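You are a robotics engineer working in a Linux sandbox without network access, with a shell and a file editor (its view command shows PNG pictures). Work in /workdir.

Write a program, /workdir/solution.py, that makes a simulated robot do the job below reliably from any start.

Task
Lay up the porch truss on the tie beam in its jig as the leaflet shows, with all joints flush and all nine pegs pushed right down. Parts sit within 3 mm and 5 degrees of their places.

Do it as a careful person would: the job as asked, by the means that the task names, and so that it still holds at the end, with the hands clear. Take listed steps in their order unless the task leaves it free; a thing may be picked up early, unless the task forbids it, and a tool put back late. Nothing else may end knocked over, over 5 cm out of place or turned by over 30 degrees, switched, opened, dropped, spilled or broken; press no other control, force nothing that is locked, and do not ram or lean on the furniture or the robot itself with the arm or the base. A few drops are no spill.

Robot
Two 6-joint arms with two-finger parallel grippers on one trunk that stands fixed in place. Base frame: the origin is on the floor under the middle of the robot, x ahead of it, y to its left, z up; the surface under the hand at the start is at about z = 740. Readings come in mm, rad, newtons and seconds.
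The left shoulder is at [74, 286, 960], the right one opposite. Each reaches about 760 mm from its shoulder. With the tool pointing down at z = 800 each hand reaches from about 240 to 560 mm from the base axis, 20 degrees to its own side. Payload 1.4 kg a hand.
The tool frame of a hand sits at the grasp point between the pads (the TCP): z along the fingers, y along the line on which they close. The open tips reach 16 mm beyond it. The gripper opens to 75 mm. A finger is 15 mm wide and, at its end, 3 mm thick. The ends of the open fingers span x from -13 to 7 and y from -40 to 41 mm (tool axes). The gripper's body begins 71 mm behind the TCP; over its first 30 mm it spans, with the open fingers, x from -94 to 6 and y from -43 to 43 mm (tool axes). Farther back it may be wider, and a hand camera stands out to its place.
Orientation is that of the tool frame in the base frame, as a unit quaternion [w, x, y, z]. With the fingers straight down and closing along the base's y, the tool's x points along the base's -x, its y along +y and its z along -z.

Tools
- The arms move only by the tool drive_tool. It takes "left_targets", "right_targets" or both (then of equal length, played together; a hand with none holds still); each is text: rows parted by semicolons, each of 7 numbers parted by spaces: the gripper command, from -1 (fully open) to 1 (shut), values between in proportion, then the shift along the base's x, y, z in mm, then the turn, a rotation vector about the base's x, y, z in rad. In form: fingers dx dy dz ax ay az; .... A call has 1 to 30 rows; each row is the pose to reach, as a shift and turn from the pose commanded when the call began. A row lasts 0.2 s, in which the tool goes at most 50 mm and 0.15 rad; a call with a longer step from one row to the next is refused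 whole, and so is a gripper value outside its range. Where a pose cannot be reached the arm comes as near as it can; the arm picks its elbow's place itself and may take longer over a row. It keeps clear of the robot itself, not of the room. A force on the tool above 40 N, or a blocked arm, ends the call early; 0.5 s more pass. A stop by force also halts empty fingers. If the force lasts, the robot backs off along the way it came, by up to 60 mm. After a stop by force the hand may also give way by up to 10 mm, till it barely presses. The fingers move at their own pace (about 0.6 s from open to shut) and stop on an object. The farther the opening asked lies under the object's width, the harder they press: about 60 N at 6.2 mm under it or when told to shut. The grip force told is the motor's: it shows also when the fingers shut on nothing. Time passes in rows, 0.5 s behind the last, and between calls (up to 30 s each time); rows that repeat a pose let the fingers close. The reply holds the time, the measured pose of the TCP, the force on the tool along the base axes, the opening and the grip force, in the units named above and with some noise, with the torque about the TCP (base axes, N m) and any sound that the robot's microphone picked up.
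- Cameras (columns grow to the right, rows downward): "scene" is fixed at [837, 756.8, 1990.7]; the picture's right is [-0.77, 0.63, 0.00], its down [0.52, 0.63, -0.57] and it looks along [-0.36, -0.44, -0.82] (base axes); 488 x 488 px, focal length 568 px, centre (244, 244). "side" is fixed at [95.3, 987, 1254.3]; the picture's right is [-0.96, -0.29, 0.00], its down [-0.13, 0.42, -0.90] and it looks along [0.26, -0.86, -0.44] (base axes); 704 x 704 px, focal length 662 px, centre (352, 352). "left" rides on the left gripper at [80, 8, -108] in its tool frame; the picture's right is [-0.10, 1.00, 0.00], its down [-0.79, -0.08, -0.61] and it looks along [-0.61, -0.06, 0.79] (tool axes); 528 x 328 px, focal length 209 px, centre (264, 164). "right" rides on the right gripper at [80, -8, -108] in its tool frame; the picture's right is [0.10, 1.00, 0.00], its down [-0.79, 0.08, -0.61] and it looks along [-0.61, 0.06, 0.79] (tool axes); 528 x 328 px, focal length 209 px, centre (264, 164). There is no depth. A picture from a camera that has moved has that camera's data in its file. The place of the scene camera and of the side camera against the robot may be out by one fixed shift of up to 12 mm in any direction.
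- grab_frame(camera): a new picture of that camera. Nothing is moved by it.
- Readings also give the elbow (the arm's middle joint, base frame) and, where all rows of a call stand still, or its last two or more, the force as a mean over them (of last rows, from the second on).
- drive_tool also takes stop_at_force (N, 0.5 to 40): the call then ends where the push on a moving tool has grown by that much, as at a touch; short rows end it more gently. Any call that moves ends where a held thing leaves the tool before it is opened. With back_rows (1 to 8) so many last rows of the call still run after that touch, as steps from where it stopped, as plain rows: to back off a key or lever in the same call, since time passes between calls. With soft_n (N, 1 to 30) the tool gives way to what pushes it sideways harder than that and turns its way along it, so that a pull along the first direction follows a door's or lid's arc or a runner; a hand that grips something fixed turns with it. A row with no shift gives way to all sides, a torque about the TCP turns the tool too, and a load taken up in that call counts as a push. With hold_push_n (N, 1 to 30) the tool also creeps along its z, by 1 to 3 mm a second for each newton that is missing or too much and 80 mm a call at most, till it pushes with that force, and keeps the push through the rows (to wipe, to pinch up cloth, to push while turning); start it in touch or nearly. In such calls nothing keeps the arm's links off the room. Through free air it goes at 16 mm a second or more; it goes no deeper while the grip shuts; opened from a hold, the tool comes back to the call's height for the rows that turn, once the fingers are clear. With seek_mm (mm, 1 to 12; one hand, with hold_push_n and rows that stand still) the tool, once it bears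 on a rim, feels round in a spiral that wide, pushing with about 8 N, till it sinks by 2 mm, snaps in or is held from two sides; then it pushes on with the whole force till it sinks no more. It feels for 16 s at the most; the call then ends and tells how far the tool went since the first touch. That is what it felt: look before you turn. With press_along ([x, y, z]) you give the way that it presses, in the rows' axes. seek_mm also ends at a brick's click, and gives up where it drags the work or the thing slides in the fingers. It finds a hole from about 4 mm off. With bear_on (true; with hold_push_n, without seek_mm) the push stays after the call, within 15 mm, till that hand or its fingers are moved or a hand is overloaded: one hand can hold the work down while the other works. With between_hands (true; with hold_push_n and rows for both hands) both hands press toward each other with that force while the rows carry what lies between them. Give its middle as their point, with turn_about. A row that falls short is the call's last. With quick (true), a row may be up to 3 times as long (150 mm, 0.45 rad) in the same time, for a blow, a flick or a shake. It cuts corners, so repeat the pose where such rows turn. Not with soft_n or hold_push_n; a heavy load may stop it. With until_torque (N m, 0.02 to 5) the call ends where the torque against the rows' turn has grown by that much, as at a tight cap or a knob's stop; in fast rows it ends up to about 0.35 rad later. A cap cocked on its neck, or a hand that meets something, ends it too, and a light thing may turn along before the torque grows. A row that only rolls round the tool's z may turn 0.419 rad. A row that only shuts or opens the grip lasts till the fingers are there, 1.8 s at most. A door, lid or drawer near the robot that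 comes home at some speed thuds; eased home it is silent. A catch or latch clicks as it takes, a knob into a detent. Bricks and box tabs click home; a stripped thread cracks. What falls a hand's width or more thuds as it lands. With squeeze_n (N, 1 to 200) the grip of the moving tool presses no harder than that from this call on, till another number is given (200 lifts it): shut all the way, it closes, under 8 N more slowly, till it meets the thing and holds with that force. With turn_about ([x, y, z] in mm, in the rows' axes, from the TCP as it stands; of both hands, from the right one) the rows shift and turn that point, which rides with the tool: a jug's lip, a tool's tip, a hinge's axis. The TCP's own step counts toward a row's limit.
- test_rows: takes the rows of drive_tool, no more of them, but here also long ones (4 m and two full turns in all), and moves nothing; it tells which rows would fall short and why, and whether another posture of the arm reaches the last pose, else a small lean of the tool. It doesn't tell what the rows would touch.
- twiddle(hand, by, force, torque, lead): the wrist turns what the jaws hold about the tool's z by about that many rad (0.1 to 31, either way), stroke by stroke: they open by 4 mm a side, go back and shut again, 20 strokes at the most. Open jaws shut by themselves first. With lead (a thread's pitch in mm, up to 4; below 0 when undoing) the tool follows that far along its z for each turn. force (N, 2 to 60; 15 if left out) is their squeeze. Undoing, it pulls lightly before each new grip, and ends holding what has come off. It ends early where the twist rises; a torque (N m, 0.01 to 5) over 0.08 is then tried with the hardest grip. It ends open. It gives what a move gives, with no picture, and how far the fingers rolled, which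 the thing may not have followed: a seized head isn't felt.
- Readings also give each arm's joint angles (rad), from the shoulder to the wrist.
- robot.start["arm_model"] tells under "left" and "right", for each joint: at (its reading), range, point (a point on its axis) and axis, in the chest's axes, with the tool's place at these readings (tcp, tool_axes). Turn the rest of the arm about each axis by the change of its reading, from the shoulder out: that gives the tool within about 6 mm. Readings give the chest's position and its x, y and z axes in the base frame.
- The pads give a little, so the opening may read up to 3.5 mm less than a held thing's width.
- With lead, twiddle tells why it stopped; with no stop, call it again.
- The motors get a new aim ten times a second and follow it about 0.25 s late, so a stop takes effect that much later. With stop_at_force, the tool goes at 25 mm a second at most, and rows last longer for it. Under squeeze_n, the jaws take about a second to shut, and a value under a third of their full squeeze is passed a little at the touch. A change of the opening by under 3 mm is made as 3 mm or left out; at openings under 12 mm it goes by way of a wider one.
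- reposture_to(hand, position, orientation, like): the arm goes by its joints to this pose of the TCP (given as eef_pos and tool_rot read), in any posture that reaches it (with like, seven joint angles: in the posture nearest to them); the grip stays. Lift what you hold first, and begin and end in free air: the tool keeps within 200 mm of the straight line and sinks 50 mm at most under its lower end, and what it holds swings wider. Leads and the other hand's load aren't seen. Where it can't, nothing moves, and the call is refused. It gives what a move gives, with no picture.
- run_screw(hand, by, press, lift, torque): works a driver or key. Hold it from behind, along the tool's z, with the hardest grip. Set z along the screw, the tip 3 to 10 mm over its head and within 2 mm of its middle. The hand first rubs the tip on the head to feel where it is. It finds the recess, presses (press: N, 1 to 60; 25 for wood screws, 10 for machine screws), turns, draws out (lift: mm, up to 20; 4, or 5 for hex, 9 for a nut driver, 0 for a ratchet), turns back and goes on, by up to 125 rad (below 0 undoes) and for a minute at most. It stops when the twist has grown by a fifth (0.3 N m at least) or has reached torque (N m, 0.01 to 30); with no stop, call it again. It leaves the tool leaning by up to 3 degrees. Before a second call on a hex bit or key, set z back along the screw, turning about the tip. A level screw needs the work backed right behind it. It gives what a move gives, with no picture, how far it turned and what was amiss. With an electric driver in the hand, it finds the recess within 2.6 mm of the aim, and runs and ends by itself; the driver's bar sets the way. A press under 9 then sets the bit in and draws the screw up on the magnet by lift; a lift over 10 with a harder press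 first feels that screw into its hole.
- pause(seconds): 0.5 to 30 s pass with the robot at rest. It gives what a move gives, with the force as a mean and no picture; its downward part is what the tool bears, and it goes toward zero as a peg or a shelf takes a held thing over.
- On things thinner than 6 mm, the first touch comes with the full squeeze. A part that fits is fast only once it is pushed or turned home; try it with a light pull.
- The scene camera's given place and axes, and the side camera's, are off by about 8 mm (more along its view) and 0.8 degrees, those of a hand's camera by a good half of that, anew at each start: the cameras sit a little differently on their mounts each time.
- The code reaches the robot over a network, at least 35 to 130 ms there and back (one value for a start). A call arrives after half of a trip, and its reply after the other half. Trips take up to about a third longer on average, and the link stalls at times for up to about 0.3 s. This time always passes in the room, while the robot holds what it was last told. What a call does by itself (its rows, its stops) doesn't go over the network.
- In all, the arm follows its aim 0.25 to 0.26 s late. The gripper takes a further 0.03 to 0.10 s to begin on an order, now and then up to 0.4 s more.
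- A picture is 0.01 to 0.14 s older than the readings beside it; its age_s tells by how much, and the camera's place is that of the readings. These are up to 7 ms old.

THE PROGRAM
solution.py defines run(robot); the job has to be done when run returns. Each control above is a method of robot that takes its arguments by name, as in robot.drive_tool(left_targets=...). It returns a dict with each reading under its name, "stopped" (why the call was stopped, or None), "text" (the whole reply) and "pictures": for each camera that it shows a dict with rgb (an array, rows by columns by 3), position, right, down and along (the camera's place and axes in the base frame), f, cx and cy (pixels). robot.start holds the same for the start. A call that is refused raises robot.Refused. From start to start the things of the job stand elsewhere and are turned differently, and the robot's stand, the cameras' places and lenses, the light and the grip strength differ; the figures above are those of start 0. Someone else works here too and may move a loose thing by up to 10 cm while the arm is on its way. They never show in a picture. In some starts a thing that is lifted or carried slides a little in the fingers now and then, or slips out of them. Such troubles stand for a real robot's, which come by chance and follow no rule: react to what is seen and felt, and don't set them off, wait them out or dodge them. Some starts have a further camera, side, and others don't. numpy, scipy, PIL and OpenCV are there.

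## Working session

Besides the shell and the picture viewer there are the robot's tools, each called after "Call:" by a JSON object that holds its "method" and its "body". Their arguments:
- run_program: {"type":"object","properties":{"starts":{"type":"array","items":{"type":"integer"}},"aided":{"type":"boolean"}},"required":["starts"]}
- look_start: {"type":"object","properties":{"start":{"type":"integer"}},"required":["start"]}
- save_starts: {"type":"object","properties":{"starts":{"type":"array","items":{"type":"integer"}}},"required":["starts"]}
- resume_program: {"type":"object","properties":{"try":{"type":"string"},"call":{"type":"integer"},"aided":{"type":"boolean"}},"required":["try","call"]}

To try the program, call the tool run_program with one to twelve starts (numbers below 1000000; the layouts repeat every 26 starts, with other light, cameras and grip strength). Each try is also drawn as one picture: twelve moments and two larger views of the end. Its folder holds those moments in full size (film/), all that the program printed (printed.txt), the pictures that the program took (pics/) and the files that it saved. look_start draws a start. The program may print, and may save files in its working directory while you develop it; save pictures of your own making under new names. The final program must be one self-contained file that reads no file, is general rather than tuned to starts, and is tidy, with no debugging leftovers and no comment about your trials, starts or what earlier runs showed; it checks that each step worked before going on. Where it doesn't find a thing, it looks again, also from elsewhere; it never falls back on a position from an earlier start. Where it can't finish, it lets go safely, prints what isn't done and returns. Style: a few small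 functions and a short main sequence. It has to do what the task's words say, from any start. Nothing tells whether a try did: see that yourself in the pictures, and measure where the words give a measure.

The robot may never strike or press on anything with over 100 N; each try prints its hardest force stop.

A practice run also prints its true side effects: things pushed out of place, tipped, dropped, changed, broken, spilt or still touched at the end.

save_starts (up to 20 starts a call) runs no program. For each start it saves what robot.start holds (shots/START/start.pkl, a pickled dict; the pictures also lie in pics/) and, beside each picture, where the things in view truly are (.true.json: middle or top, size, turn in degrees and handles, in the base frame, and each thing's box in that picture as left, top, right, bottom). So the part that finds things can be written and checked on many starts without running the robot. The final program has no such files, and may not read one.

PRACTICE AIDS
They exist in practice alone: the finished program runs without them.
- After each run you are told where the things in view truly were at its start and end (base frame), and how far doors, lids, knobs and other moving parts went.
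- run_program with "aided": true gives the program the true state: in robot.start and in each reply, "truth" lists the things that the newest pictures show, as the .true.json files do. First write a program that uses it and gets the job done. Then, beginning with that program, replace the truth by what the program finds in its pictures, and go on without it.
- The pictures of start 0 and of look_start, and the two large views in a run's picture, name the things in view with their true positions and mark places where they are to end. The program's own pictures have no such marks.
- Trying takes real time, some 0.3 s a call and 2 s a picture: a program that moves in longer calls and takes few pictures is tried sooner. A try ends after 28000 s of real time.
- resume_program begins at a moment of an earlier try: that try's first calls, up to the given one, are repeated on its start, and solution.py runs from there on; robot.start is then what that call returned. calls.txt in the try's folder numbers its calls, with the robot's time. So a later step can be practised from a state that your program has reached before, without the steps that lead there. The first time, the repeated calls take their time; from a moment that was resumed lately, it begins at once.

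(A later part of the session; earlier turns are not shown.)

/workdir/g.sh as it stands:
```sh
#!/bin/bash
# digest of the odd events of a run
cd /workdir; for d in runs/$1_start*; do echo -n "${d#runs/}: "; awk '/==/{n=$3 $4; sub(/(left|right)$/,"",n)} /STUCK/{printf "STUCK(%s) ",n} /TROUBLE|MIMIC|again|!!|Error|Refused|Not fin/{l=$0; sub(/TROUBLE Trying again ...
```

```bash
cd /workdir && cat src/f_find.py src/g_job.py
```

```text
# ---------------------------------------------------------------- finding things

# Where each hand looks from at first: swing, radius, height, lean, twist. The last is also where it waits.
STATIONS = [(-.85, 330, 960, -.14, .6), (-.95, 380, 900, -.1, .3), (-.6, 340, 930, -.1, -.5), (-.55, 430, 900, 0, .2),
            (-.1, 430, 900, 0, 0), (-.2, 300, 960, -.14, 0), (.35, 290, 940, -.1, -1.7), (.3, 420, 900, 0, -.2),
            (0, 300, 940, -.1, 1.4), (.75, 400, 900, -.1, -.3), (.8, 330, 940, -.1, .6), (.95, 300, 950, -.1, 0)]
TABLE_AREA = (150, -820), (800, 760)
SPOTS = list(product((300, 520), range(-600, 601, 240)))
FLOORS = TABLE + np.array([0, BOARD, 20, 31, BOARD + THICK])
LIKELY, SURE = .58, .72


def take_turn(scene, arm):
    """Get the other arm out of this one's way."""
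    for other in scene.arms:
        wait = other.station(*STATIONS[-1])
        if other is not arm and norm(step_to(other.tool(), wait)[:3]) > 30:
            travel(scene, other, wait, other.grip)


def look_round(arm):
    """Take a picture from each station, and learn from the fingers in them how the camera sits on the hand."""
    views = []
    for station in STATIONS:
        arm.follow(arm.arc(arm.tool(), arm.station(*station)))
        views.append(arm.picture())
    arm.mount, arm.open_view = find_mount(views, arm.mount), views[0]
    for view in views:
        view.camera = view.read @ arm.mount
        view.mask_gripper(arm.mount)
    return views


def find_jig(scene, views):
    """The first of the pictures that shows the jig well, and its fit."""
    for view in views:
        places = Mosaic([view], TABLE + BOARD + THICK, (150, -560), (720, 560), 5.).places(JIG, turn_range=.25)
        checks = [scene.check([view], JIG, raised(place, TABLE + BOARD), lying(30, .05)) for place in places]
        for support, fit in sorted(checks, key=lambda check: -check[1].score)[:1]:
            if support > .62 and fit.score > 100:
                return view, fit
    raise Failure('the jig was not found')


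def calibrate(scene, arm):
    """Look round with one hand, and learn from the jig how far the arm's readings are out."""
    views = look_round(arm)
    first, fit = find_jig(scene, views)
    if scene.jig.pose is None:
        scene.put(scene.jig, fit.places[scene.probe], lying(30, .05))
    camera = scene.jig.pose @ inv(fit.places[scene.probe]) @ fit.camera
    scene.study(first, start=np.r_[step_to(first.read, camera @ inv(arm.mount)), np.zeros(6)])
    for view in views:
        if view is not first:
            scene.study(view, 12, WIDE)
    return views


def lookout(scene, points, avoid=None):
    """The arm and pose from which these points are best seen, facing otherwise than the pose to avoid."""
    relief, middle = Relief(scene), points.mean(0)
    ways = product(np.arange(12) * np.pi / 6, (-40, 20, 80, 160), (850, 900, 950), (-.12, .1, .35))
    tools = [hand_pose((*(middle[:2] - back * np.array([np.cos(facing), np.sin(facing)])), z), facing, lean)
             for facing, back, z, lean in ways]
    options = [(arm.open_view.worth(points, tool @ arm.mount), arm, tool) for arm in scene.arms
               for tool in tools + [arm.station(*station) for station in STATIONS]
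               if arm.slack(tool) > .1 and relief.headroom(apply(tool, hand_points(FULL_OPENING)), 16) > 20
               and (avoid is None or abs(wrapped(facing_of(tool) - facing_of(avoid))) > .9)]
    return max(options, key=first_of)[1:]


def close_views(scene, points):
    """Two pictures of these points from different sides."""
    views, tool = [], None
    for _ in range(2):
        arm, tool = lookout(scene, points, tool)
        with suppress(Trouble):
            take_turn(scene, arm)
            travel(scene, arm, tool, FULL_OPENING)
        views.append(arm.picture())
        scene.study(views[-1], 8, WIDE)
    return views


def layers(views, shape, spot, reach):
    """Mosaics about a spot, one for each height at which a thing may have come to rest."""
    return [Mosaic(views, floor + shape.brow, np.subtract(spot, reach), np.add(spot, reach)) for floor in FLOORS]


def search(scene, mosaics, things, wrong=()):
    """Which of these things the pictures show best, away from the wrong spots: (support, thing, pose)."""
    relief, grid, found = Relief(scene, things), mosaics[0].grid[..., :2], [(0, None, None)]
    allowed = np.all([abs(grid[..., 1]) < 710] + [norm(grid - spot, axis=2) > 30 for spot in wrong], 0)
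    for thing in things:
        shape, places = thing.shape, [hole.place() for hole in scene.free_holes()] if thing.shape is PEG else []
        for mosaic in mosaics:
            room = relief.under(grid, 4) < mosaic.height - shape.brow + 11
            places += [relief.settle(shape, place) for place in mosaic.places(shape, allowed & room)]
        for place in places:
            support, fit = scene.check(mosaics[0].views, shape, place, rough(shape, place))
            found.append((support, thing, fit.places[scene.probe]))
    return max(found, key=first_of)


def find(scene, mosaics, things):
    """Take over the pose of one of these things, and tell whether one showed. What the pictures only hint at
    gets a closer look, and so does a strut, as the two are nearly alike from above."""
    wrong = []
    for _ in range(4):
        views, (support, thing, place) = [], search(scene, mosaics, things, wrong)
        if thing is None:
            break
        points = apply(place, thing.shape.points[::4])
        wrong.append(points[:, :2].mean(0))
        if support < SURE or thing in scene.struts:
            views, area = close_views(scene, points), (points[:, :2].min(0) - 30, points[:, :2].max(0) + 30)
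            support, thing, place = search(scene, [Mosaic(views, mosaic.height, *area) for mosaic in mosaics], things)
        if support > LIKELY:
            scene.put(thing, place, rough(thing.shape, place))
            scene.stand_pegs()
            for view in views:
                scene.study(view)
            return True
    return False


def seek(scene, things, spots, mosaics=()):
    """Find one of these things: in the mosaics or, failing that, by looking at one spot after another."""
    views, spots = [], list(spots)
    while not (mosaics and find(scene, mosaics, things)):
        if not spots:
            raise Failure(f'the {things[0].name} was not found')
        spot = spots.pop(0)
        views = views[-2:] + close_views(scene, np.array([(*p, TABLE + THICK) for p in circle(*spot, 130 if views else 60)]))
        mosaics = layers(views, things[0].shape, spot, 330)


def survey(scene):
    """Find the jig, the leaflet and all the parts."""
    views = [view for arm in scene.arms for view in calibrate(scene, arm)]
    foot = apply(scene.jig.pose, (385, 0, 0))[:2]
    scene.leaflet = raised(Mosaic(views, TABLE, foot - (45, 300), foot + (45, 300), 2.).places(LEAFLET, True, .09)[0], TABLE)
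    mosaics = [Mosaic(views, TABLE + THICK, *TABLE_AREA)]
    for kind in ([scene.post], scene.rafters, [scene.rack], scene.struts, scene.cleats):
        while missing := list({thing.shape: thing for thing in kind if thing.pose is None}.values()):
            seek(scene, missing, SPOTS, mosaics)
    for view in views:
        scene.study(view)


def find_again(scene, thing):
    """Look for a thing round about where it last was, then farther and farther off."""
    was, spot, thing.pose = thing.pose, thing.middle()[:2], None
    scene.stand_pegs()
    seek(scene, [thing], [spot, spot] + sorted(SPOTS, key=lambda other: norm(spot - other)))
    if thing is scene.rack:
        thing.pose = min((thing.pose @ pose(turn=UP * k * np.pi / 2) for k in range(4)), key=lambda m: norm(step_to(was, m)[3:]))
    if thing.shape is PEG:
        scene.stood.update({thing: hole for hole in scene.free_holes() if hole.holds(thing)})
    scene.stand_pegs()


# ---------------------------------------------------------------- the truss

# The strokes that work a thing into its place: along, across, height, roll, pitch. One edge dips into the joint
# and slides across till it meets the wall; then the thing is lowered, and slides along till it drops.
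POST_STROKES = [(-8, -3.5, 32, .12, -.11), (-8, -3.5, 26, .12, -.11), (-8, 7, 26, .12, -.11), (-8, 4, 19, .03, -.11),
                (-6, 0, 15, 0, -.11), (7, 0, 14.5, 0, -.11), (4, 0, 9, 0, -.06), (0, 0, -3, 0, 0)]
RAFTER_STROKES = [(-10, -3, 35, .19, .047), (-10, -3, 28.5, .19, .047), (-10, 8, 28.5, .19, .047), (-10, 5, 21, .04, .047),
                  (-7, 0, 16, 0, .04), (9, 0, 14, 0, .04), (-11, 0, 14, 0, .048), (6, 0, 7, 0, .02), (-9, 0, 7, 0, .03),
                  (0, 0, -3, 0, 0)]
STRUT_STROKES = [(-9, -3, 39, .2, .17), (-9, -3, 33, .2, .17), (-9, 9, 33, .2, .17), (-9, 4, 24, .04, .11),
                 (-6, 0, 22, 0, .09), (4, 0, 21, 0, .08), (5, 0, 15.5, 0, .02), (3, 0, 8, 0, 0), (0, 0, -3, 0, 0)]
CLEAT_STROKES = [(3, -2.5, 35, .26, 0), (3, -2.5, 30.5, .26, 0), (-6, -1, 30.5, .26, 0), (-5, 5, 28, .26, 0),
                 (-2, 3, 23, .13, 0), (0, 0, 17.5, 0, 0)]
PEG_STROKES = [(0, 0, 35, 0, 0), (0, 0, 20, 0, 0), (0, 0, 8, 0, 0), (0, 0, -3, 0, 0)]
SET_DOWN = [(0, 0, 8, 0, 0), (0, 0, -2, 0, 0)]


class Seat:
    """Where a thing belongs, as a function that gives its pose, and the strokes about a point that bring it there."""

    def __init__(self, place, strokes, at=(0, 0), direction=0., side=1, skew=0., host=None):
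        frame, self.place, self.host = pose((*at, 0), UP * direction), place, host
        self.strokes = [frame @ pose((along, side * across, THICK), UP * side * skew) @ pose(turn=(-side * roll, 0, 0))
                        @ pose((0, 0, height - THICK), (0, pitch, 0)) @ inv(frame)
                        for along, across, height, roll, pitch in strokes]

    def cost(self, arm, relief, tool, width):
        """How awkward the strokes are for a hand that has this pose in the thing's axes."""
        return max(rating(arm, relief, self.place() @ self.strokes[k] @ tool, width + 6) for k in (1, -1))

    def holds(self, thing):
        """Whether the thing lies in this seat, as far as is known."""
        points = thing.shape.points * ((0, 0, 1) if thing.shape is PEG else 1)
        return norm(apply(thing.place(), points) - apply(self.place(), points), axis=1).max() < 4


def hole_in(host, mouth, floor):
    return Seat(lambda: pose((*apply(host.pose, mouth)[:2], floor)), PEG_STROKES, host=host)


def spanning(scene, first, here, second, there, strokes, side):
    """The seat of a timber that reaches from a hole in one timber toward a hole in another."""
    direction = np.arctan2(there[1] - here[1], there[0] - here[0])

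    def place():
        a, b = apply(first.pose, (*here, 0)), apply(second.pose, (*there, 0))
        return pose((*a[:2], scene.jig.pose[2, 3]), UP * (np.arctan2(*(b - a)[1::-1]) - direction)) @ pose(-np.r_[here, 0])

    return Seat(place, strokes, here, direction, side)


class Scene(Belief):
    """The jig and its parts, the pegs that have `stood` in holes, and what has been `laid` so far."""

    def __init__(self, robot):
        self.jig, self.post, self.rack = Thing('jig', JIG), Thing('king post', POST), Thing('peg rack', RACK)
        self.rafters = [Thing('left rafter', RAFTER), Thing('right rafter', RAFTER.mirrored())]
        self.struts = [Thing('left strut', STRUT), Thing('right strut', STRUT.mirrored())]
        self.cleats, self.pegs = [Thing('cleat', CLEAT) for _ in range(2)], [Thing('peg', PEG) for _ in range(9)]
        self.parts = [self.post] + self.rafters + self.struts + self.cleats + self.pegs
        super().__init__([Arm(robot, 'left'), Arm(robot, 'right')], [self.jig, self.rack] + self.parts)
        self.holes = [hole_in(timber, at, TABLE + BOARD) for timber in self.parts
                      for at in timber.shape.holes if at[2] == THICK]
        self.rack_holes = [hole_in(self.rack, at, TABLE + 7.5) for at in product((-36, 0, 36), (-36, 0, 36), (32,))]
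        self.stood, self.laid, self.leaflet = dict(zip(self.pegs, self.rack_holes)), [], None

    def free_holes(self):
        return [hole for hole in self.holes + self.rack_holes if hole not in self.stood.values()]

    def bearer(self, thing):
        """The thing itself or, for a peg in a hole, what it stands in."""
        return self.stood[thing].host if thing in self.stood else thing

    def stand_pegs(self):
        """Pegs that stand in holes go with them."""
        for peg, hole in self.stood.items():
            if hole.host.pose is None:
                peg.pose = None
            else:
                self.put(peg, hole.place(), (2, 2, .5, .001, .001, .001))


def steps(scene):
    """The leaflet's steps in their order, each a part and its seat. The farthest pegs and holes come first."""
    jig, post = scene.jig, scene.post
    yield post, Seat(lambda: jig.pose, POST_STROKES)
    for s, rafter in zip((1, -1), scene.rafters):
        yield rafter, spanning(scene, jig, (0, 230 * s), post, (216, 14 * s), RAFTER_STROKES, -s)
    for s, rafter, strut in zip((1, -1), scene.rafters, scene.struts):
        yield strut, spanning(scene, rafter, (141, 89 * s), post, (66, 14 * s), STRUT_STROKES, -s)
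    for s, rafter, cleat in zip((1, -1), scene.rafters, sorted(scene.cleats, key=lambda cleat: -cleat.pose[1, 3])):
        socket = pose(np.r_[on_rafter(133.4, 19.3), 0] * (1, s, 1), UP * s * np.pi / 4)
        yield cleat, Seat(lambda rafter=rafter, socket=socket: rafter.pose @ socket, CLEAT_STROKES, side=s, skew=.025)
    pegs = sorted(scene.pegs, key=lambda peg: -min(norm(peg.pose[:2, 3] - arm.base[:2]) for arm in scene.arms))
    yield from zip(pegs, sorted(scene.holes, key=lambda hole: -abs(hole.place()[1, 3] - scene.rack.pose[1, 3])))


# ---------------------------------------------------------------- taking and laying

# How far a held thing may have slid in the fingers: between two pictures, on a journey, and at the most.
SLIDE, CARRY_SLIDE, FAR_SLIDE = (.5, .05, .5, .002, .008, .002), (1, .3, 1, .005, .03, .005), (4, .5, 4, .02, .2, .02)


def watch(scene, arm, thing):
    """Look at a thing that is in the hand or before it. Where it does not show as expected, look wider."""
    view, thing = arm.picture(), scene.bearer(thing)
    if thing.holder:
        if arm.is_empty():
            raise Trouble(f'the {thing.name} has slipped out')
        scene.loosen(thing, SLIDE)
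    if thing not in scene.study(view) and not (thing.holder and thing.shape is PEG):
        scene.loosen(thing, FAR_SLIDE if thing.holder else 2 * rough(thing.shape, thing.pose))
        if thing not in scene.study(view, 16, WIDE) and not thing.holder:
            raise Trouble(f'the {thing.name} is not where it was')
    scene.stand_pegs()


def close_in(scene, arm, thing, aim, heights):
    """Come down toward aim() step by step, looking before each step."""
    for k, height in enumerate(heights):
        watch(scene, arm, thing)
        arm.expect(arm.move(raised(aim(), height), .3, .7 if k else 1))
    watch(scene, arm, thing)


def widest(scene, thing, tool, width):
    """How far the fingers can be open round a thing without touching anything else."""
    relief = Relief(scene, [thing])
    return next((opening for opening in np.minimum(width + np.array([22, 18, 14, 10]), FULL_OPENING)
                 if relief.headroom(apply(tool, hand_points(round(opening))), 4) > 2), width + 7)


def take(scene, thing, grip):
    """Bring the open hand round a thing, shut it, and check by the opening that it has the thing."""
    arm, opening = grip.arm, max(widest(scene, thing, thing.pose @ grip.tool, grip.width), grip.width + 14)
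    take_turn(scene, arm)
    travel(scene, arm, raised(thing.pose @ grip.tool, 45), opening)
    scene.loosen(thing, lying(1, .005))
    close_in(scene, arm, thing, lambda: thing.pose @ grip.tool, (28, 0))
    arm.set_grip(0)
    if abs(arm.opening - grip.width + 1) > 4:
        arm.set_grip(opening)
        raise Trouble(f'the fingers missed the {thing.name}')
    held, pads = inv(grip.closed), np.array([0, 0, 10])
    held = nudged(held, step_to(held, inv(arm.tool()) @ thing.pose, pads) * (1, 0, 1, 0, 1, 0), pads)
    scene.put(thing, arm.tool() @ held, (1, 1.5, 1, .015, .015, .015), arm)
    scene.stood.pop(thing, None)
    arm.load = thing


def make_strokes(scene, arm, seat, aim, bias):
    """Work the held thing in, and tell whether it went down. What has been laid may shift in its joints."""
    for thing in scene.laid:
        scene.loosen(thing, lying(.7, .008))
    for stroke in seat.strokes[1:]:
        tool = raised(aim(stroke), bias * (stroke is not seat.strokes[-1]))
        stopped = arm.move(tool, .15, .5 * (stroke is seat.strokes[1]))
        if stopped or arm.is_empty() or arm.tool()[2, 3] > tool[2, 3] + 6:
            arm.move(raised(arm.tool(), 30), .3, 0)
            return False
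    return True


def work_in(scene, arm, seat):
    """Carry the held thing over its seat and into it; where it sticks, look harder and begin again."""
    thing, relief = arm.load, Relief(scene)

    def cost(turn):
        return seat.cost(arm, relief, turn @ inv(thing.pose), arm.opening)

    def aim(stroke=seat.strokes[0]):
        return seat.place() @ stroke @ turn @ inv(thing.pose)

    for k, bias in enumerate((0, 1.5, -1.5, 0)):
        turn = min(CHANCE.permutation(thing.shape.turns), key=cost)
        if cost(turn) == np.inf or arm.is_empty():
            raise Trouble(f'the {thing.name} has slid in the fingers')
        travel(scene, arm, raised(aim(), 15 + thing.shape.size / 10), 0)
        scene.loosen(thing, CARRY_SLIDE)
        if k and thing.shape is PEG:
            scene.loosen(thing, FAR_SLIDE)
            scene.study(arm.picture(), 16, WIDE, persist=True)
        close_in(scene, arm, thing, aim, (8, 0))
        if cost(turn) < np.inf and make_strokes(scene, arm, seat, aim, bias):
            return
    raise Trouble(f'the {thing.name} does not go in')


def let_go(scene, arm, place):
    """Open the fingers and draw the hand up, leaving the thing at this pose."""
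    thing, arm.load = arm.load, None
    arm.set_grip(widest(scene, thing, arm.tool(), arm.opening))
    scene.put(thing, place, (1, 1, 1, .01, .01, .015))
    arm.move(raised(arm.tool(), 45), .5, 0)


def is_there(scene, arm, thing):
    """Whether a thing shows where it was let go, from above or else from the sides. A peg can be too faint to see
    in its hole: as it was felt going down, it counts unless it shows lying near by."""
    if thing in scene.study(arm.picture()):
        return True
    views = close_views(scene, apply(thing.pose, thing.shape.points[::4]))
    if any(thing in view.shows for view in views):
        return True
    if thing.shape is PEG:
        support, _, place = search(scene, layers(views, PEG, thing.pose[:2, 3], 90), [thing])
        return support < LIKELY or place[2, 2] > .8
    return False


def put(scene, arm, seat):
    """Bring the held thing into a seat, let go, and see that it lies there."""
    thing = arm.load
    work_in(scene, arm, seat)
    let_go(scene, arm, seat.place())
    if not is_there(scene, arm, thing):
        raise Trouble(f'the {thing.name} does not sit right')
    if thing.shape is PEG:
        scene.stood[thing] = seat
        scene.stand_pegs()


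def set_down(scene, arm):
    """Put the held thing somewhere, to be taken afresh."""
    thing, relief = arm.load, Relief(scene)
    for stop in stops_for(scene, thing, relief):
        if any(stop.cost(arm, relief, turn @ inv(thing.pose), arm.opening) < 2 for turn in thing.shape.turns):
            return put(scene, arm, stop)
    raise Trouble(f'there is no place to set the {thing.name} down')


def recover(scene, thing):
    """After trouble: set the thing down if it is still in the hand, else find it again."""
    if arm := thing.holder:
        arm.set_grip(0)
        if not arm.is_empty():
            return set_down(scene, arm)
        let_go(scene, arm, thing.place())
    if scene.bearer(thing) not in scene.laid:
        find_again(scene, scene.bearer(thing))


def lay(scene, thing, seat):
    """Bring a thing into its seat, by way of a stop where no one grip serves."""
    troubled = False
    for _ in range(10):
        try:
            if troubled:
                recover(scene, thing)
            troubled = False
            if not seat.holds(thing):
                grip, stop = plan(scene, thing, seat)
                take(scene, thing, grip)
                put(scene, grip.arm, stop)
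            if seat.holds(thing):
                return scene.laid.append(thing)
        except Trouble as trouble:
            print(f'Trying again, as {trouble}.')
            troubled = True
    raise Failure(f'the {thing.name} could not be laid')


def withdraw(scene):
    """Lower whatever is still held onto what lies under it, let go, and take both hands clear."""
    for arm in scene.arms:
        if thing := arm.load:
            arm.move(raised(arm.tool(), -Relief(scene).headroom(apply(thing.place(), thing.shape.points), 0)), .3, 0)
            let_go(scene, arm, thing.place())
    for arm in scene.arms:
        take_turn(scene, arm)


def run(robot):
    scene = Scene(robot)
    try:
        survey(scene)
        for thing, seat in steps(scene):
            lay(scene, thing, seat)
        print('The truss is laid up and pegged.')
    except (Failure, robot.Refused) as failure:
        left_over = ', '.join(thing.name for thing in scene.parts if thing not in scene.laid)
        print(f'Not finished, as {failure}. Not laid: {left_over}.')
    with suppress(Failure, robot.Refused):
        withdraw(scene)
```

```bash
cd /workdir && cat dbg.py | head -150; sed -n 1,75p runs/026_start92/log.txt | cut -c1-220
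```

```text
# ---- dev only
import sys, pickle, time, json, traceback
from PIL import Image
np.set_printoptions(precision=2, suppress=True, linewidth=200)
DEG = np.array([1, 1, 1, 57.3, 57.3, 57.3])
exec(open('/workdir/dbgtools.py').read(), globals())
STATE = dict(calls=0, pics=0, t0=time.time(), file=None, reply=None)
def log(*a):
    if STATE['file'] is None: STATE['file'] = open('log.txt', 'w')
    STATE['file'].write(' '.join(str(round(float(v), 2) if isinstance(v, (float, np.floating)) else v) for v in (f"[{STATE['calls']}]", *a)) + '\n'); STATE['file'].flush()
_print = print
def print(*a): log('TROUBLE' if 'again' in a[0] else 'SAYS', *a); _print(a[0][:60]) if 'again' not in a[0] else None
class Spy:
    def __init__(s, robot): s.r = robot; s.start = robot.start; s.Refused = robot.Refused
    def __getattr__(s, n):
        def call(**k):
            r = getattr(s.r, n)(**k); STATE['calls'] += 1; STATE['reply'] = r
            if 'truth' in r: STATE['truth'] = r['truth']
            if n != 'grab_frame' and (r.get('stopped') or 'reach' in r['text']): log('!!', r.get('stopped'), [l[:200] for l in r['text'].split('\n') if not l.startswith(('left_', 'right_', 'chest', 'time'))])
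            return r
        return call
def wrap(owner, name):
    def deco(new):
        space = globals() if owner is None else None
        old = space[name] if space else getattr(owner, name)
        f = lambda *a, **k: new(old, *a, **k)
        space.__setitem__(name, f) if space else setattr(owner, name, f)
    return deco
@wrap(Belief, 'accept')
def _(old, self, arm, fit): self.last = fit; return old(self, arm, fit)
@wrap(Belief, 'study')
def _(old, self, view, *a, **k):
    if hasattr(view, 'n') and a[:1] == (16,): log('  wide look')
    out = old(self, view, *a, **k); f = self.last
    if not hasattr(view, 'n'): view.n = STATE['pics']; STATE['pics'] += 1
    pickle.dump((np.round((np.clip(view.image, 0, 255) * 16) ** (1 / 1.5)).astype('u1'), view.free, view.focal, view.centre, f.camera,
                 [(self.things.index(t), m, t in out) for t, m in f.places.items()]), open(f'view{view.n:03d}.pkl', 'wb'))
    return out
@wrap(Seat, '__init__')
def _(old, self, place, strokes, at=(0, 0), direction=0., *a, **k): old(self, place, strokes, at, direction, *a, **k); self.frame = pose((*at, 0), UP * direction)
@wrap(Grip, '__init__')
def _(old, self, *a): old(self, *a); self.lean, self.roll = a[-2:]
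@wrap(None, 'search')
def _(old, scene, *a):
    r = old(scene, *a)
    log('  search', r[1] and r[1].name, r[0], *((apply(r[2], r[1].shape.middle).round(), np.degrees(heading(r[2])).round(), r[2][2, :3], 'pic', STATE['pics'] - 1) if r[1] else ())); return r
@wrap(None, 'plan')
def _(old, scene, thing, seat):
    grip, stop = old(scene, thing, seat); log('==', thing.name, grip.arm.name, grip.width, grip.lean, grip.roll, stop is seat, stop.place()[:3, 3]); return grip, stop
@wrap(None, 'take')
def _(old, scene, thing, grip): old(scene, thing, grip); STATE['held'] = thing.pose; log('closed', grip.arm.opening)
@wrap(None, 'close_in')
def _(old, scene, arm, thing, aim, heights):
    old(scene, arm, thing, aim, heights)
    log('  off', step_to(aim(), arm.tool()) * DEG, 's', scene.last.support.get(thing), *(('slid', step_to(STATE['held'], thing.pose, np.zeros(3)) * DEG) if thing.holder else ()), 'pic', STATE['pics'] - 1)
def in_seat(seat, place, turn=np.eye(4)):
    return step_to(np.eye(4), inv(seat.place() @ seat.frame) @ place @ inv(turn) @ seat.frame) * DEG
@wrap(None, 'make_strokes')
def _(old, scene, arm, seat, aim, bias):
    f = lambda v: ' '.join(f'{x:5.1f}' for x in v); strokes = iter(seat.strokes[1:]); thing = arm.load
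    turn = inv(seat.place()) @ aim(np.eye(4)) @ thing.pose
    def move(tool, pace, trim):
        r = Arm.move(arm, tool, pace, trim)
        if pace < .2: log(f'   want {f(in_seat(seat, seat.place() @ next(strokes)))} | read {f(in_seat(seat, thing.place(), turn))} | F {f(arm.force)}')
        return r
    arm.move = move
    try: ok = old(scene, arm, seat, aim, bias)
    finally: del arm.move
    if not ok: log('STUCK')
    return ok
@wrap(None, 'is_there')
def _(old, scene, arm, thing):
    n, was = STATE['pics'], thing.pose; r = old(scene, arm, thing)
    log('SITS', r, scene.last.support.get(thing), step_to(was, thing.pose, thing.middle()) * DEG, *(['looked again'] if STATE['pics'] > n + 1 else [])); return r
@wrap(None, 'survey')
def _(old, scene): STATE['scene'] = scene; old(scene); save(scene, 0)
@wrap(None, 'lay')
def _(old, scene, thing, seat):
    if thing not in scene.laid: old(scene, thing, seat); save(scene, len(scene.laid))
def save(scene, name):
    T, H = scene.things, scene.holes + scene.rack_holes
    pickle.dump(dict(arms=[{k: getattr(a, k) for k in ('nominal_mount', 'mount', 'faults', 'play', 'grip', 'aim')} for a in scene.arms], spread=scene.spread, leaflet=scene.leaflet,
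                     things=[t.pose for t in T], calls=STATE['calls'], stood={T.index(t): H.index(v) for t, v in scene.stood.items()}, laid=[T.index(t) for t in scene.laid],
                     views=[{k: getattr(a.open_view, k) for k in ('free', 'focal', 'centre')} for a in scene.arms]), open(f'ck_{name}.pkl', 'wb'))
    log('CHECKPOINT', name, int(time.time() - STATE['t0']))
def restore(robot, path):
    d = pickle.load(open(path, 'rb')); STATE['calls'] = d['calls']
    st = pickle.load(open('/workdir/shots/0/start.pkl', 'rb')); st.update({k: v for k, v in robot.start.items() if k != 'pictures'}); robot.start = st
    STATE['scene'] = scene = Scene(robot); T, H = scene.things, scene.holes + scene.rack_holes
    for a, v, w in zip(scene.arms, d['arms'], d['views']):
        a.__dict__.update(v); a.open_view = View.__new__(View); a.open_view.__dict__.update(w)
    for t, m in zip(T, d['things']): t.pose = m
    scene.spread, scene.leaflet = d['spread'], d['leaflet']
    scene.stood = {T[k]: H[v] for k, v in d['stood'].items()}; scene.laid = [T[k] for k in d['laid']]
    return scene
experiment = run
def run(robot):
    try: experiment(Spy(robot))
    except Exception: log(' '.join(f'{f.name}:{f.lineno}' for f in traceback.extract_tb(sys.exc_info()[2]) if f.name not in ('_', '<lambda>')), repr(sys.exc_info()[1])); _print(traceback.format_exc()[-90:])
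    log('real seconds', time.time() - STATE['t0'])
[48]   search king post 0.81 [420. 474. 755.] -2.0 [-0.  0.  1.] pic 23
[48]   search right rafter 0.8 [ 466. -180.  755.] -1.0 [0. 0. 1.] pic 23
[48]   search left rafter 0.77 [497. 253. 755.] -4.0 [-0.  0.  1.] pic 23
[48]   search peg rack 0.86 [ 564. -291.  756.] 104.0 [-0. -0.  1.] pic 23
[48]   search right strut 0.79 [ 282. -397.  755.] 75.0 [0. 0. 1.] pic 23
[53]   search right strut 0.83 [ 285. -397.  755.] 75.0 [ 0. -0.  1.] pic 25
[53]   search left strut 0.77 [ 403. -507.  755.] -50.0 [ 0. -0.  1.] pic 25
[58]   search left strut 0.92 [ 405. -507.  755.] -51.0 [0. 0. 1.] pic 27
[58]   search cleat 0.73 [506. 375. 755.] 15.0 [0. 0. 1.] pic 27
[58]   search cleat 0.68 [438. 578. 755.] -99.0 [-0. -0.  1.] pic 27
[66]   search cleat 0.78 [438. 571. 755.] -100.0 [-0. -0.  1.] pic 29
[66] CHECKPOINT 0 362
[66] == king post left 54 0 0 True [289.01  42.74 749.09]
[73]   off [ 0.17  0.16 -2.54  0.07 -0.03 -0.79] s 0.81 pic 32
[74] closed 53.8
[76] !! stopped in row 5 (left hand): the held thing left the tool; the commanded pose is now the measured one ["left joints allow a turn about the tool's z of: [1.745, -2.443]", 'stopped in row 5 (left hand): the held t
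[76] TROUBLE Trying again, as the left arm was stopped: stopped in row 5 (left hand): the held thing left the tool; the commanded pose is now the measured one.
[84]   search king post 0.82 [424. 454. 755.] -1.0 [-0.  0.  1.] pic 34
[84] == king post left 54 0 0 True [289.    42.73 749.09]
[90]   off [-0.11  1.25 -1.51 -0.3   0.15 -0.4 ] s 0.82 pic 37
[91] closed 53.8
[99]   off [ 0.46  0.16 -1.39  0.18 -0.21 -0.28] s 0.84 slid [-0.2  -0.09  0.11 -0.35 -0.01 -0.44] pic 40
[100]    want  -8.0  -4.0  26.0  -6.9  -6.3   0.4 | read  -8.9  -1.2  24.0  -6.4  -6.2  -0.1 | F  -4.9   3.2  -1.2
[101]    want  -8.0   6.5  26.0  -6.9  -6.3   0.4 | read  -7.1   0.8  21.7  -7.7  -6.0   0.7 | F   4.9  -4.7  -3.1
[102]    want  -8.0   3.7  19.0  -1.7  -6.3   0.1 | read  -5.5   0.5  15.0  -2.6  -6.5  -0.2 | F  -4.8   3.2  -1.8
[103]    want  -6.0   0.0  15.0   0.0  -6.3   0.0 | read  -4.5  -0.2  13.0  -0.3  -5.9  -0.6 | F  -7.2   4.5  -0.9
[104]    want   7.0   0.0  14.5   0.0  -6.3   0.0 | read   2.8   0.7  13.3   0.1  -5.2  -0.3 | F  -7.1   2.7  -2.4
[105]    want   4.0   0.0   9.0   0.0  -3.4   0.0 | read   2.6   0.7   6.4  -0.2  -2.8  -0.2 | F  -9.5   4.8  -2.3
[106]    want  -0.0   0.0  -3.0   0.0   0.0   0.0 | read   0.8   0.7  -1.4  -0.1  -0.3   0.0 | F  -1.6   0.4   6.7
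[109] SITS True 0.76 [-0.29  0.09  0.29  0.03  0.12 -0.24]
[109] CHECKPOINT 1 488
[109] == left rafter left 38 0.15 0 True [288.63  42.99 749.11]
[116]   off [ 0.9   0.11 -0.41 -0.14 -0.37 -0.47] s 0.83 pic 44
[117] closed 37.8
[124]   off [ 0.3   1.16 -1.72  0.2   0.27 -0.13] s 0.77 slid [-0.29 -0.07  0.16  0.14 -0.04 -0.54] pic 47
[125]    want -10.0   3.3  28.5  10.9   2.7   0.3 | read  -9.9   4.9  28.7  10.9   3.1   0.2 | F   1.5  -2.1   2.9
[126]    want -10.0  -7.7  28.5  10.9   2.7   0.3 | read -10.1   0.3  27.4  12.4   3.0   0.1 | F   2.4   1.4   0.4
[127]    want -10.0  -4.6  21.0   2.3   2.7   0.1 | read -11.2   0.6  21.8   4.1   3.0   0.3 | F  -1.6   0.4   4.1
[128]    want  -7.0   0.0  16.0   0.0   2.3  -0.0 | read -10.4   0.5  17.6   0.7   3.1   0.4 | F  -5.9   2.9   6.7
[129]    want   9.0   0.0  14.0   0.0   2.3  -0.0 | read  -3.4  -0.7  21.9   0.0   4.7   0.0 | F  -5.6   4.2   8.0
[130]    want -11.0   0.0  14.0   0.0   2.8  -0.0 | read  -5.1   1.3  12.9   0.4   1.7   0.5 | F   5.2  -5.3  11.8
[131]    want   6.0  -0.0   7.0   0.0   1.1  -0.0 | read  -3.9  -0.7  16.0  -0.3   3.0   0.1 | F  -4.3   2.3  16.0
[132]    want  -9.0   0.0   7.0   0.0   1.7  -0.0 | read  -5.1   1.4   9.9   0.5   1.0   0.5 | F   1.7  -2.9  17.7
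[133]    want   0.0   0.0  -3.0   0.0   0.0   0.0 | read  -4.5   0.3   9.2   0.2   1.1   0.3 | F  -4.7   1.3  27.5
[134] STUCK
[141]   off [-0.14  1.31 -0.71  0.19 -0.13  0.02] s 0.8 slid [-0.67 -0.04 -0.7   0.47  2.25 -0.2 ] pic 50
[142]    want -10.0   3.3  28.5  10.9   2.7   0.3 | read -10.5   3.6  28.8  11.1   2.8   0.3 | F  -0.4  -0.4   0.5
[143]    want -10.0  -7.7  28.5  10.9   2.7   0.3 | read -10.4   0.2  28.0  12.0   2.8  -0.2 | F   5.0  -0.1  -2.1
[144]    want -10.0  -4.6  21.0   2.3   2.7   0.1 | read -10.0  -0.1  20.5   3.4   2.8   0.0 | F  -3.2   1.5   0.1
[145]    want  -7.0   0.0  16.0   0.0   2.3   0.0 | read -10.6   0.7  17.8   0.1   2.8  -0.1 | F  -2.9  -0.9   3.4
[146]    want   9.0   0.0  14.0   0.0   2.3   0.0 | read  -1.6  -0.2  20.9  -0.7   4.3  -0.4 | F  -6.6   3.5   8.8
[147]    want -11.0   0.0  14.0  -0.0   2.8   0.0 | read  -3.1   1.6  12.1   0.3   1.2  -0.1 | F   4.8  -3.8   9.2
[148]    want   6.0   0.0   7.0  -0.0   1.1   0.0 | read  -1.7  -0.5  15.1  -0.3   2.5  -0.2 | F  -5.1   2.3  14.3
[149]    want  -9.0   0.0   7.0   0.0   1.7   0.0 | read  -3.1   1.5   8.9   0.3   0.4  -0.1 | F   2.9  -2.6  17.1
[150]    want   0.0   0.0  -3.0   0.0   0.0   0.0 | read  -3.4  -0.4   7.2  -0.2   0.7  -0.0 | F  -1.8   0.4  28.3
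[151] STUCK
[158]   off [-0.37  0.81 -0.07  0.13 -0.27 -0.1 ] s 0.94 slid [-0.99 -0.01 -1.72  0.48  5.27 -0.13] pic 53
[159]    want -10.0   3.3  28.5  10.9   2.7   0.3 | read -10.1   4.6  27.9  11.2   2.7   0.1 | F  -4.1   1.2   5.1
[160]    want -10.0  -7.7  28.5  10.9   2.7   0.3 | read  -8.9  -0.4  26.4  12.1   2.7  -0.3 | F   0.4   2.8   0.7
[161]    want -10.0  -4.6  21.0   2.3   2.7   0.1 | read  -9.2  -0.3  19.4   3.6   2.8  -0.2 | F   0.5   0.5   3.6
[162]    want  -7.0   0.0  16.0  -0.0   2.3   0.0 | read  -9.7   0.6  17.1  -0.2   2.9  -0.2 | F  -6.0   1.3  11.0
[163]    want   9.0   0.0  14.0  -0.0   2.3   0.0 | read  -7.9  -1.6  25.0  -0.6   5.9  -0.4 | F  -7.3   4.4  16.5
[164]    want -11.0   0.0  14.0  -0.0   2.8   0.0 | read  -9.7   0.4  16.4   0.4   2.9  -0.1 | F   1.6  -2.5  13.6
[165]    want   6.0   0.0   7.0  -0.0   1.1   0.0 | read  -8.2  -1.6  19.6  -0.3   4.3  -0.3 | F  -2.3   2.3  22.2
[166]    want  -9.0   0.0   7.0  -0.0   1.7   0.0 | read  -9.6   0.1  12.7   0.0   2.0  -0.1 | F  -0.4  -1.7  21.0
[167] STUCK
[174]   off [ 2.04  1.6  -3.65  0.28 -0.34 -0.13] s 0.78 slid [-1.1   0.01 -2.98  0.5   6.72 -0.08] pic 56
[175]    want -10.0   3.3  28.5  10.9   2.7   0.3 | read  -9.0   5.3  28.4  11.3   2.8   0.1 | F  -6.4   1.6   3.6
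[176]    want -10.0  -7.7  28.5  10.9   2.7   0.3 | read  -8.5  -0.3  27.4  12.4   2.8  -0.1 | F   5.2   1.2  -2.1
[177]    want -10.0  -4.6  21.0   2.3   2.7   0.1 | read  -9.2  -0.0  20.0   3.9   2.6   0.0 | F   2.8  -1.5   1.3
[178]    want  -7.0  -0.0  16.0  -0.0   2.3   0.0 | read  -8.6   0.7  17.2   0.4   2.8  -0.1 | F  -6.3   3.3   6.4
[179]    want   9.0  -0.0  14.0  -0.0   2.3   0.0 | read   2.0  -0.5  17.5  -0.1   3.6  -0.3 | F  -8.0   2.8   6.8
[180]    want -11.0  -0.0  14.0  -0.0   2.8   0.0 | read  -1.8   1.9   7.0   0.6   0.8  -0.0 | F   5.5  -4.8  -0.4
[181]    want   6.0  -0.0   7.0  -0.0   1.1   0.0 | read   1.9  -0.3   7.6  -0.2   1.8  -0.3 | F  -7.2   4.4   1.4
[182]    want  -9.0   0.0   7.0  -0.0   1.7   0.0 | read  -1.4   1.5   2.2   0.6   0.5  -0.1 | F   6.2  -5.0  -1.6
```

```bash
cd /workdir && sed -n 75,110p runs/026_start92/log.txt | cut -c1-160; grep -n -B12 -A14 STUCK runs/026_start88/log.txt | cut -c1-160; grep -n -B11 -A12 STUCK runs/026_start94/log.txt | cut -c1-160
```

```text
[182]    want  -9.0   0.0   7.0  -0.0   1.7   0.0 | read  -1.4   1.5   2.2   0.6   0.5  -0.1 | F   6.2  -5.0  -1.6
[183]    want  -0.0  -0.0  -3.0   0.0   0.0   0.0 | read  -0.6   0.0   0.8   0.1   0.4  -0.2 | F  -5.7   2.5  11.5
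[186] SITS True 0.85 [-0.04  1.04  0.52  0.07  0.27 -0.06]
[186] CHECKPOINT 2 665
[186] == right rafter right 38 0 0 True [289.23  42.78 749.09]
[196]   off [-0.06 -0.04  0.4   0.1  -0.01  0.12] s 0.8 pic 60
[197] closed 37.8
[204]   off [ 0.47 -1.44 -1.84 -0.18  0.21 -0.34] s 0.63 slid [-1.09  0.17  1.04 -0.22 -0.23  0.2 ] pic 63
[205]    want -10.0  -3.3  28.5 -10.9   2.7  -0.3 | read  -9.0  -3.2  26.2 -10.9   2.6  -0.6 | F   3.6   4.9   0.9
[206]    want -10.0   7.7  28.5 -10.9   2.7  -0.3 | read  -8.6   1.7  25.2 -12.0   2.5  -0.3 | F   4.7   1.3  -1.6
[207]    want -10.0   4.6  21.0  -2.3   2.7  -0.1 | read -10.2   1.3  18.7  -3.7   2.6  -0.3 | F  -6.1  -4.3   0.5
[208]    want  -7.0  -0.0  16.0  -0.0   2.3  -0.0 | read  -8.3   0.6  14.7  -0.7   2.2  -0.3 | F  -4.8  -2.8  -0.2
[209]    want   9.0  -0.0  14.0  -0.0   2.3  -0.0 | read   3.3   0.6  16.1  -0.1   3.2  -0.1 | F  -6.7  -4.8   0.9
[210]    want -11.0  -0.0  14.0   0.0   2.8  -0.0 | read  -2.0   0.3   4.4  -0.5   0.8  -0.4 | F   7.1   6.3  -0.6
[211]    want   6.0   0.0   7.0   0.0   1.1  -0.0 | read   2.3   0.9   6.4  -0.2   1.9  -0.2 | F  -6.6  -5.0  -0.3
[212]    want  -9.0  -0.0   7.0   0.0   1.7  -0.0 | read  -1.8  -0.3   0.1  -0.4   0.5  -0.3 | F   5.8   6.2  -0.2
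[213]    want  -0.0  -0.0  -3.0   0.0   0.0   0.0 | read  -0.5   0.3  -2.0  -0.3   0.1  -0.2 | F  -3.8  -1.7   5.0
[216] SITS True 0.75 [-0.42 -0.67 -0.42  0.03  0.04  0.01]
[216] CHECKPOINT 3 726
[216] == left strut right 30 0.3 0 True [289.48  43.16 749.09]
[222]   off [ 1.45 -0.23  0.62  0.15 -0.19 -0.07] s 0.9 pic 67
[223] closed 29.1
[231]   off [ 1.22  1.23 -2.53 -0.01 -0.07 -0.1 ] s 0.81 slid [-0.25  0.05  0.21  0.08 -0.12  0.19] pic 70
[232]    want  -9.0   2.4  32.9  11.4   9.7   1.0 | read -10.1   2.5  31.3  11.4   9.8   0.8 | F   0.5   0.4   1.0
[233]    want  -9.0  -9.6  32.9  11.4   9.7   1.0 | read -10.1  -2.2  31.5  12.9   9.9   0.9 | F  -2.2  -5.9   0.3
[234]    want  -9.0  -3.8  24.0   2.3   6.3   0.1 | read -11.9   0.1  21.6   3.5   6.4   0.3 | F  -4.9  -5.8  -0.1
[235]    want  -6.0  -0.0  22.0  -0.0   5.2  -0.0 | read  -8.9   1.3  18.1   0.4   5.6  -0.0 | F  -3.8  -3.5  -1.0
[236]    want   4.0  -0.0  21.0  -0.0   4.6  -0.0 | read  -1.3   1.1  16.2   0.1   5.4  -0.0 | F   4.9   5.4  -1.4
[237]    want   5.0  -0.0  15.5   0.0   1.1  -0.0 | read   1.0   0.9  12.6   0.2   2.2  -0.2 | F  -3.3  -5.2   0.2
[238]    want   3.0  -0.0   8.0   0.0   0.0   0.0 | read  -0.5   0.8   5.8   0.3   0.7  -0.1 | F  -6.0  -7.4   0.5
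[239]    want  -0.0  -0.0  -3.0   0.0   0.0   0.0 | read   0.7   1.8  -2.3   0.4  -0.1  -0.2 | F   0.3   0.0   7.0
[242] SITS True 0.79 [-0.27 -0.91 -0.66  0.12  0.01  0.15]
[242] CHECKPOINT 4 779
[242] == right strut right 30 0 0 False [ 311.31 -105.42  779.73]
[250]   off [ 1.42  0.33 -2.05  0.35 -0.01 -0.25] s 0.89 pic 74
[251] closed 29.1
43-[122]   wide look
44-[126]   wide look
45-[126]   off [-1.65  0.1  -2.9  -0.49  0.25 -0.1 ] s None slid [-1.2   0.22  1.47 -0.05  1.8   0.18] pic 47
46-[127]    want -10.0  -3.3  28.5 -10.9   2.7  -0.3 | read  -9.7  -3.2  30.6 -11.1   2.9  -0.5 | F   0.4   0.0   0.5
47-[128]    want -10.0   7.7  28.5 -10.9   2.7  -0.3 | read -10.3   1.6  28.4 -11.7   2.6   0.4 | F   6.5   1.2  -2.6
48-[129]    want -10.0   4.6  21.0  -2.3   2.7  -0.1 | read  -9.8   0.7  21.1  -3.5   2.3   0.1 | F  -4.7  -1.3  -1.7
49-[130]    want  -7.0  -0.0  16.0  -0.0   2.3   0.0 | read  -7.1   0.1  16.6  -0.7   2.0  -0.4 | F  -4.7  -1.9  -0.9
50-[131]    want   9.0  -0.0  14.0  -0.0   2.3   0.0 | read   5.6   0.4  18.0  -0.3   2.6  -0.4 | F  -4.8  -3.3   1.4
51-[132]    want -11.0  -0.0  14.0  -0.0   2.8   0.0 | read   0.3  -1.1  11.6  -0.8   0.5  -0.6 | F   6.2   4.2   3.3
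52-[133]    want   6.0  -0.0   7.0   0.0   1.1   0.0 | read   1.0   1.2  15.3  -0.0   2.2  -0.4 | F  -6.1  -3.4   6.8
53-[134]    want  -9.0  -0.0   7.0  -0.0   1.7   0.0 | read  -2.0  -0.6   4.5  -0.6  -0.0  -0.6 | F   6.7   3.2   0.7
54-[135]    want  -0.0  -0.0  -3.0   0.0   0.0   0.0 | read  -1.2   0.5   4.0  -0.3   0.3  -0.5 | F  -5.3  -2.5   8.6
55:[136] STUCK
56-[139]   wide look
57-[143]   off [ 1.54  1.19  0.29  0.38 -0.37  0.03] s 0.7 slid [-1.88  0.21 -1.06 -0.55 -0.98  0.03] pic 50
58-[144]    want -10.0  -3.3  28.5 -10.9   2.7  -0.3 | read -10.4  -2.3  29.6 -10.8   2.5  -0.4 | F  -4.3  -2.4  -0.4
59-[145]    want -10.0   7.7  28.5 -10.9   2.7  -0.3 | read -10.3   1.1  29.1 -12.4   2.6  -0.2 | F   5.8   0.6  -2.5
60-[146]    want -10.0   4.6  21.0  -2.3   2.7  -0.1 | read -10.2   0.6  22.4  -3.4   2.5  -0.1 | F  -1.4  -0.6  -0.8
61-[147]    want  -7.0  -0.0  16.0   0.0   2.3  -0.0 | read  -7.7  -0.5  16.6  -0.7   2.1  -0.2 | F  -5.4  -2.0  -0.9
62-[148]    want   9.0  -0.0  14.0   0.0   2.3  -0.0 | read   1.8   0.2  19.1   0.1   3.4   0.2 | F  -7.1  -4.2  -0.3
63-[149]    want -11.0  -0.0  14.0   0.0   2.8  -0.0 | read  -3.6  -1.3   8.6  -0.9   1.0  -0.2 | F   7.0   5.5  -1.5
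64-[150]    want   6.0   0.0   7.0   0.0   1.1  -0.0 | read   1.3   0.7  11.5   0.0   2.1  -0.1 | F  -5.9  -4.7  -0.2
65-[151]    want  -9.0  -0.0   7.0  -0.0   1.7   0.0 | read  -2.9  -1.6   3.9  -0.8   0.4  -0.2 | F   2.7   3.3  -2.0
66-[152]    want  -0.0  -0.0  -3.0   0.0   0.0   0.0 | read  -1.3  -0.9  -0.7  -0.6   0.1  -0.2 | F   3.4   2.2   4.8
67-[155] SITS True 0.86 [ 0.08 -0.52 -0.88 -0.08  0.03  0.17]
68-[155] CHECKPOINT 3 580
69-[155] == left strut right 30 0.3 0 True [341.94 -11.39 749.11]
77-[203]    want   3.0   0.0   8.0   0.0   0.0   0.0 | read   1.5  -0.2   9.0   0.0   0.6  -0.2 | F   0.7   0.4   0.5
78-[204]    want   0.0  -0.0  -3.0   0.0   0.0   0.0 | read   0.1  -0.5  -1.2   0.0   0.1  -0.1 | F  -3.2  -3.8   5.5
79-[207] SITS True 0.78 [-0.06 -0.07 -0.07  0.01  0.03 -0.26]
80-[207] CHECKPOINT 4 693
81-[207] == right strut right 30 0.15 0 True [ 286.04 -113.22  748.99]
82-[214]   off [ 0.49 -1.08  2.08  0.17 -0.14 -0.15] s 0.94 pic 70
83-[215] closed 29.0
84-[223]   off [0.48 1.86 0.22 0.4  0.02 0.23] s 0.6 slid [-1.64 -0.54  2.9   0.48  0.53  0.82] pic 73
85-[224]    want  -9.0  -2.4  32.9 -11.4   9.7  -1.0 | read  -8.2  -3.4  34.5 -11.8   9.3  -0.8 | F  -0.8  -1.7   7.8
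86-[225]    want  -9.0   9.6  32.9 -11.4   9.7  -1.0 | read  -9.5   0.5  34.6 -13.4   9.7  -1.2 | F   3.4   2.4  -1.3
87-[226]    want  -9.0   3.8  24.0  -2.3   6.3  -0.1 | read  -9.7  -0.4  32.9  -3.0   7.0  -0.0 | F  -6.4   0.1  23.1
88:[227] STUCK
89-[234]   off [ 1.14 -0.99 -1.02  0.12  0.25 -0.1 ] s 0.67 slid [-1.07 -0.13  5.53  0.38  1.21  0.25] pic 76
90-[235]    want  -9.0  -2.4  32.9 -11.4   9.7  -1.0 | read  -9.0  -2.4  33.8 -11.4   9.3  -1.0 | F  -0.7  -0.4   0.0
91-[236]    want  -9.0   9.6  32.9 -11.4   9.7  -1.0 | read -10.3   1.3  34.5 -13.0   9.7  -1.4 | F   4.5   3.4  -1.7
92-[237]    want  -9.0   3.8  24.0  -2.3   6.3  -0.1 | read  -8.7  -0.1  25.4  -3.4   6.3  -0.3 | F  -3.4  -1.8  -0.5
93-[238]    want  -6.0   0.0  22.0   0.0   5.2   0.0 | read  -6.0  -1.0  23.3  -0.3   5.0  -0.1 | F  -3.0  -2.1  -0.3
94-[239]    want   4.0   0.0  21.0   0.0   4.6   0.0 | read   3.0  -1.6  21.0  -0.1   4.8   0.0 | F   5.9  -0.1  -1.3
95-[240]    want   5.0   0.0  15.5   0.0   1.1   0.0 | read   2.4  -0.8  16.2  -0.1   1.6  -0.3 | F  -0.3   0.0   1.1
96-[241]    want   3.0  -0.0   8.0   0.0   0.0   0.0 | read   2.5   0.4   9.2  -0.0   0.2  -0.6 | F   0.2   0.5   0.9
97-[242]    want   0.0  -0.0  -3.0   0.0   0.0   0.0 | read   0.8  -0.2  -1.0   0.0  -0.3  -0.5 | F  -4.4  -1.2  10.6
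98-[245] SITS True 0.81 [ 0.43  0.27 -0.24 -0.09  0.02  0.13]
99-[245] CHECKPOINT 5 770
100-[245] == cleat left 36.8 0 0 True [391.94  37.55 749.14]
```

```bash
cd /workdir && for r in 023 024 026; do ./g.sh $r; done | cut -c1-200; ls runs/026_start92 | grep -v view | head -40; cat runs/026_start92/printed.txt | head
```

```text
023_start35: 
023_start48: STUCK(cleat) STUCK(cleat) 
023_start49: 
023_start60: STUCK(leftrafter) STUCK(leftrafter) STUCK(leftrafter) STUCK(leftrafter) [153] TROUBLE the left rafter does not go in [37.6, 75.0] | STUCK(leftrafter) STUCK(cleat) STUCK(cleat) 
024_start52: 
024_start53: 
024_start54: 
024_start56: [63] TROUBLE the king post is not where it was [75.0, 75.0] | 
024_start58: 
024_start64: [65] TROUBLE the king post is not where it was [75.0, 75.0] | 
024_start65: 
024_start67: 
024_start69: 
024_start71: 
024_start72: 
024_start73: 
026_start100: [222] cleat is not where it was. | DONE
026_start101: DONE
026_start102: [401] relook | DONE
026_start103: [379] relook | DONE
026_start85: [146] left strut is not where it was. | DONE
026_start86: DONE
026_start87: DONE
026_start88: STUCK(rightrafter) DONE
026_start89: [60] king post is not where it was. | DONE
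026_start92: [76] !! stopped in row 5 (left hand): the held thing left the tool; the commanded pose is  | [76] left arm was stopped: stopped in row 5 (left hand): the held thing left the tool; the | S
026_start94: [70] !! stopped in row 1 (left hand): the held thing left the tool; the commanded pose is  | [70] left arm was stopped: stopped in row 1 (left hand): the held thing left the tool; the | S
026_start96: [479] relook | DONE
calls.txt
ck_0.pkl
ck_1.pkl
ck_10.pkl
ck_11.pkl
ck_12.pkl
ck_13.pkl
ck_14.pkl
ck_15.pkl
ck_16.pkl
ck_2.pkl
ck_3.pkl
ck_4.pkl
ck_5.pkl
ck_6.pkl
ck_7.pkl
ck_8.pkl
ck_9.pkl
film
film.png
log.txt
pics
printed.txt
solution.py
The truss is laid up and pegged.
```

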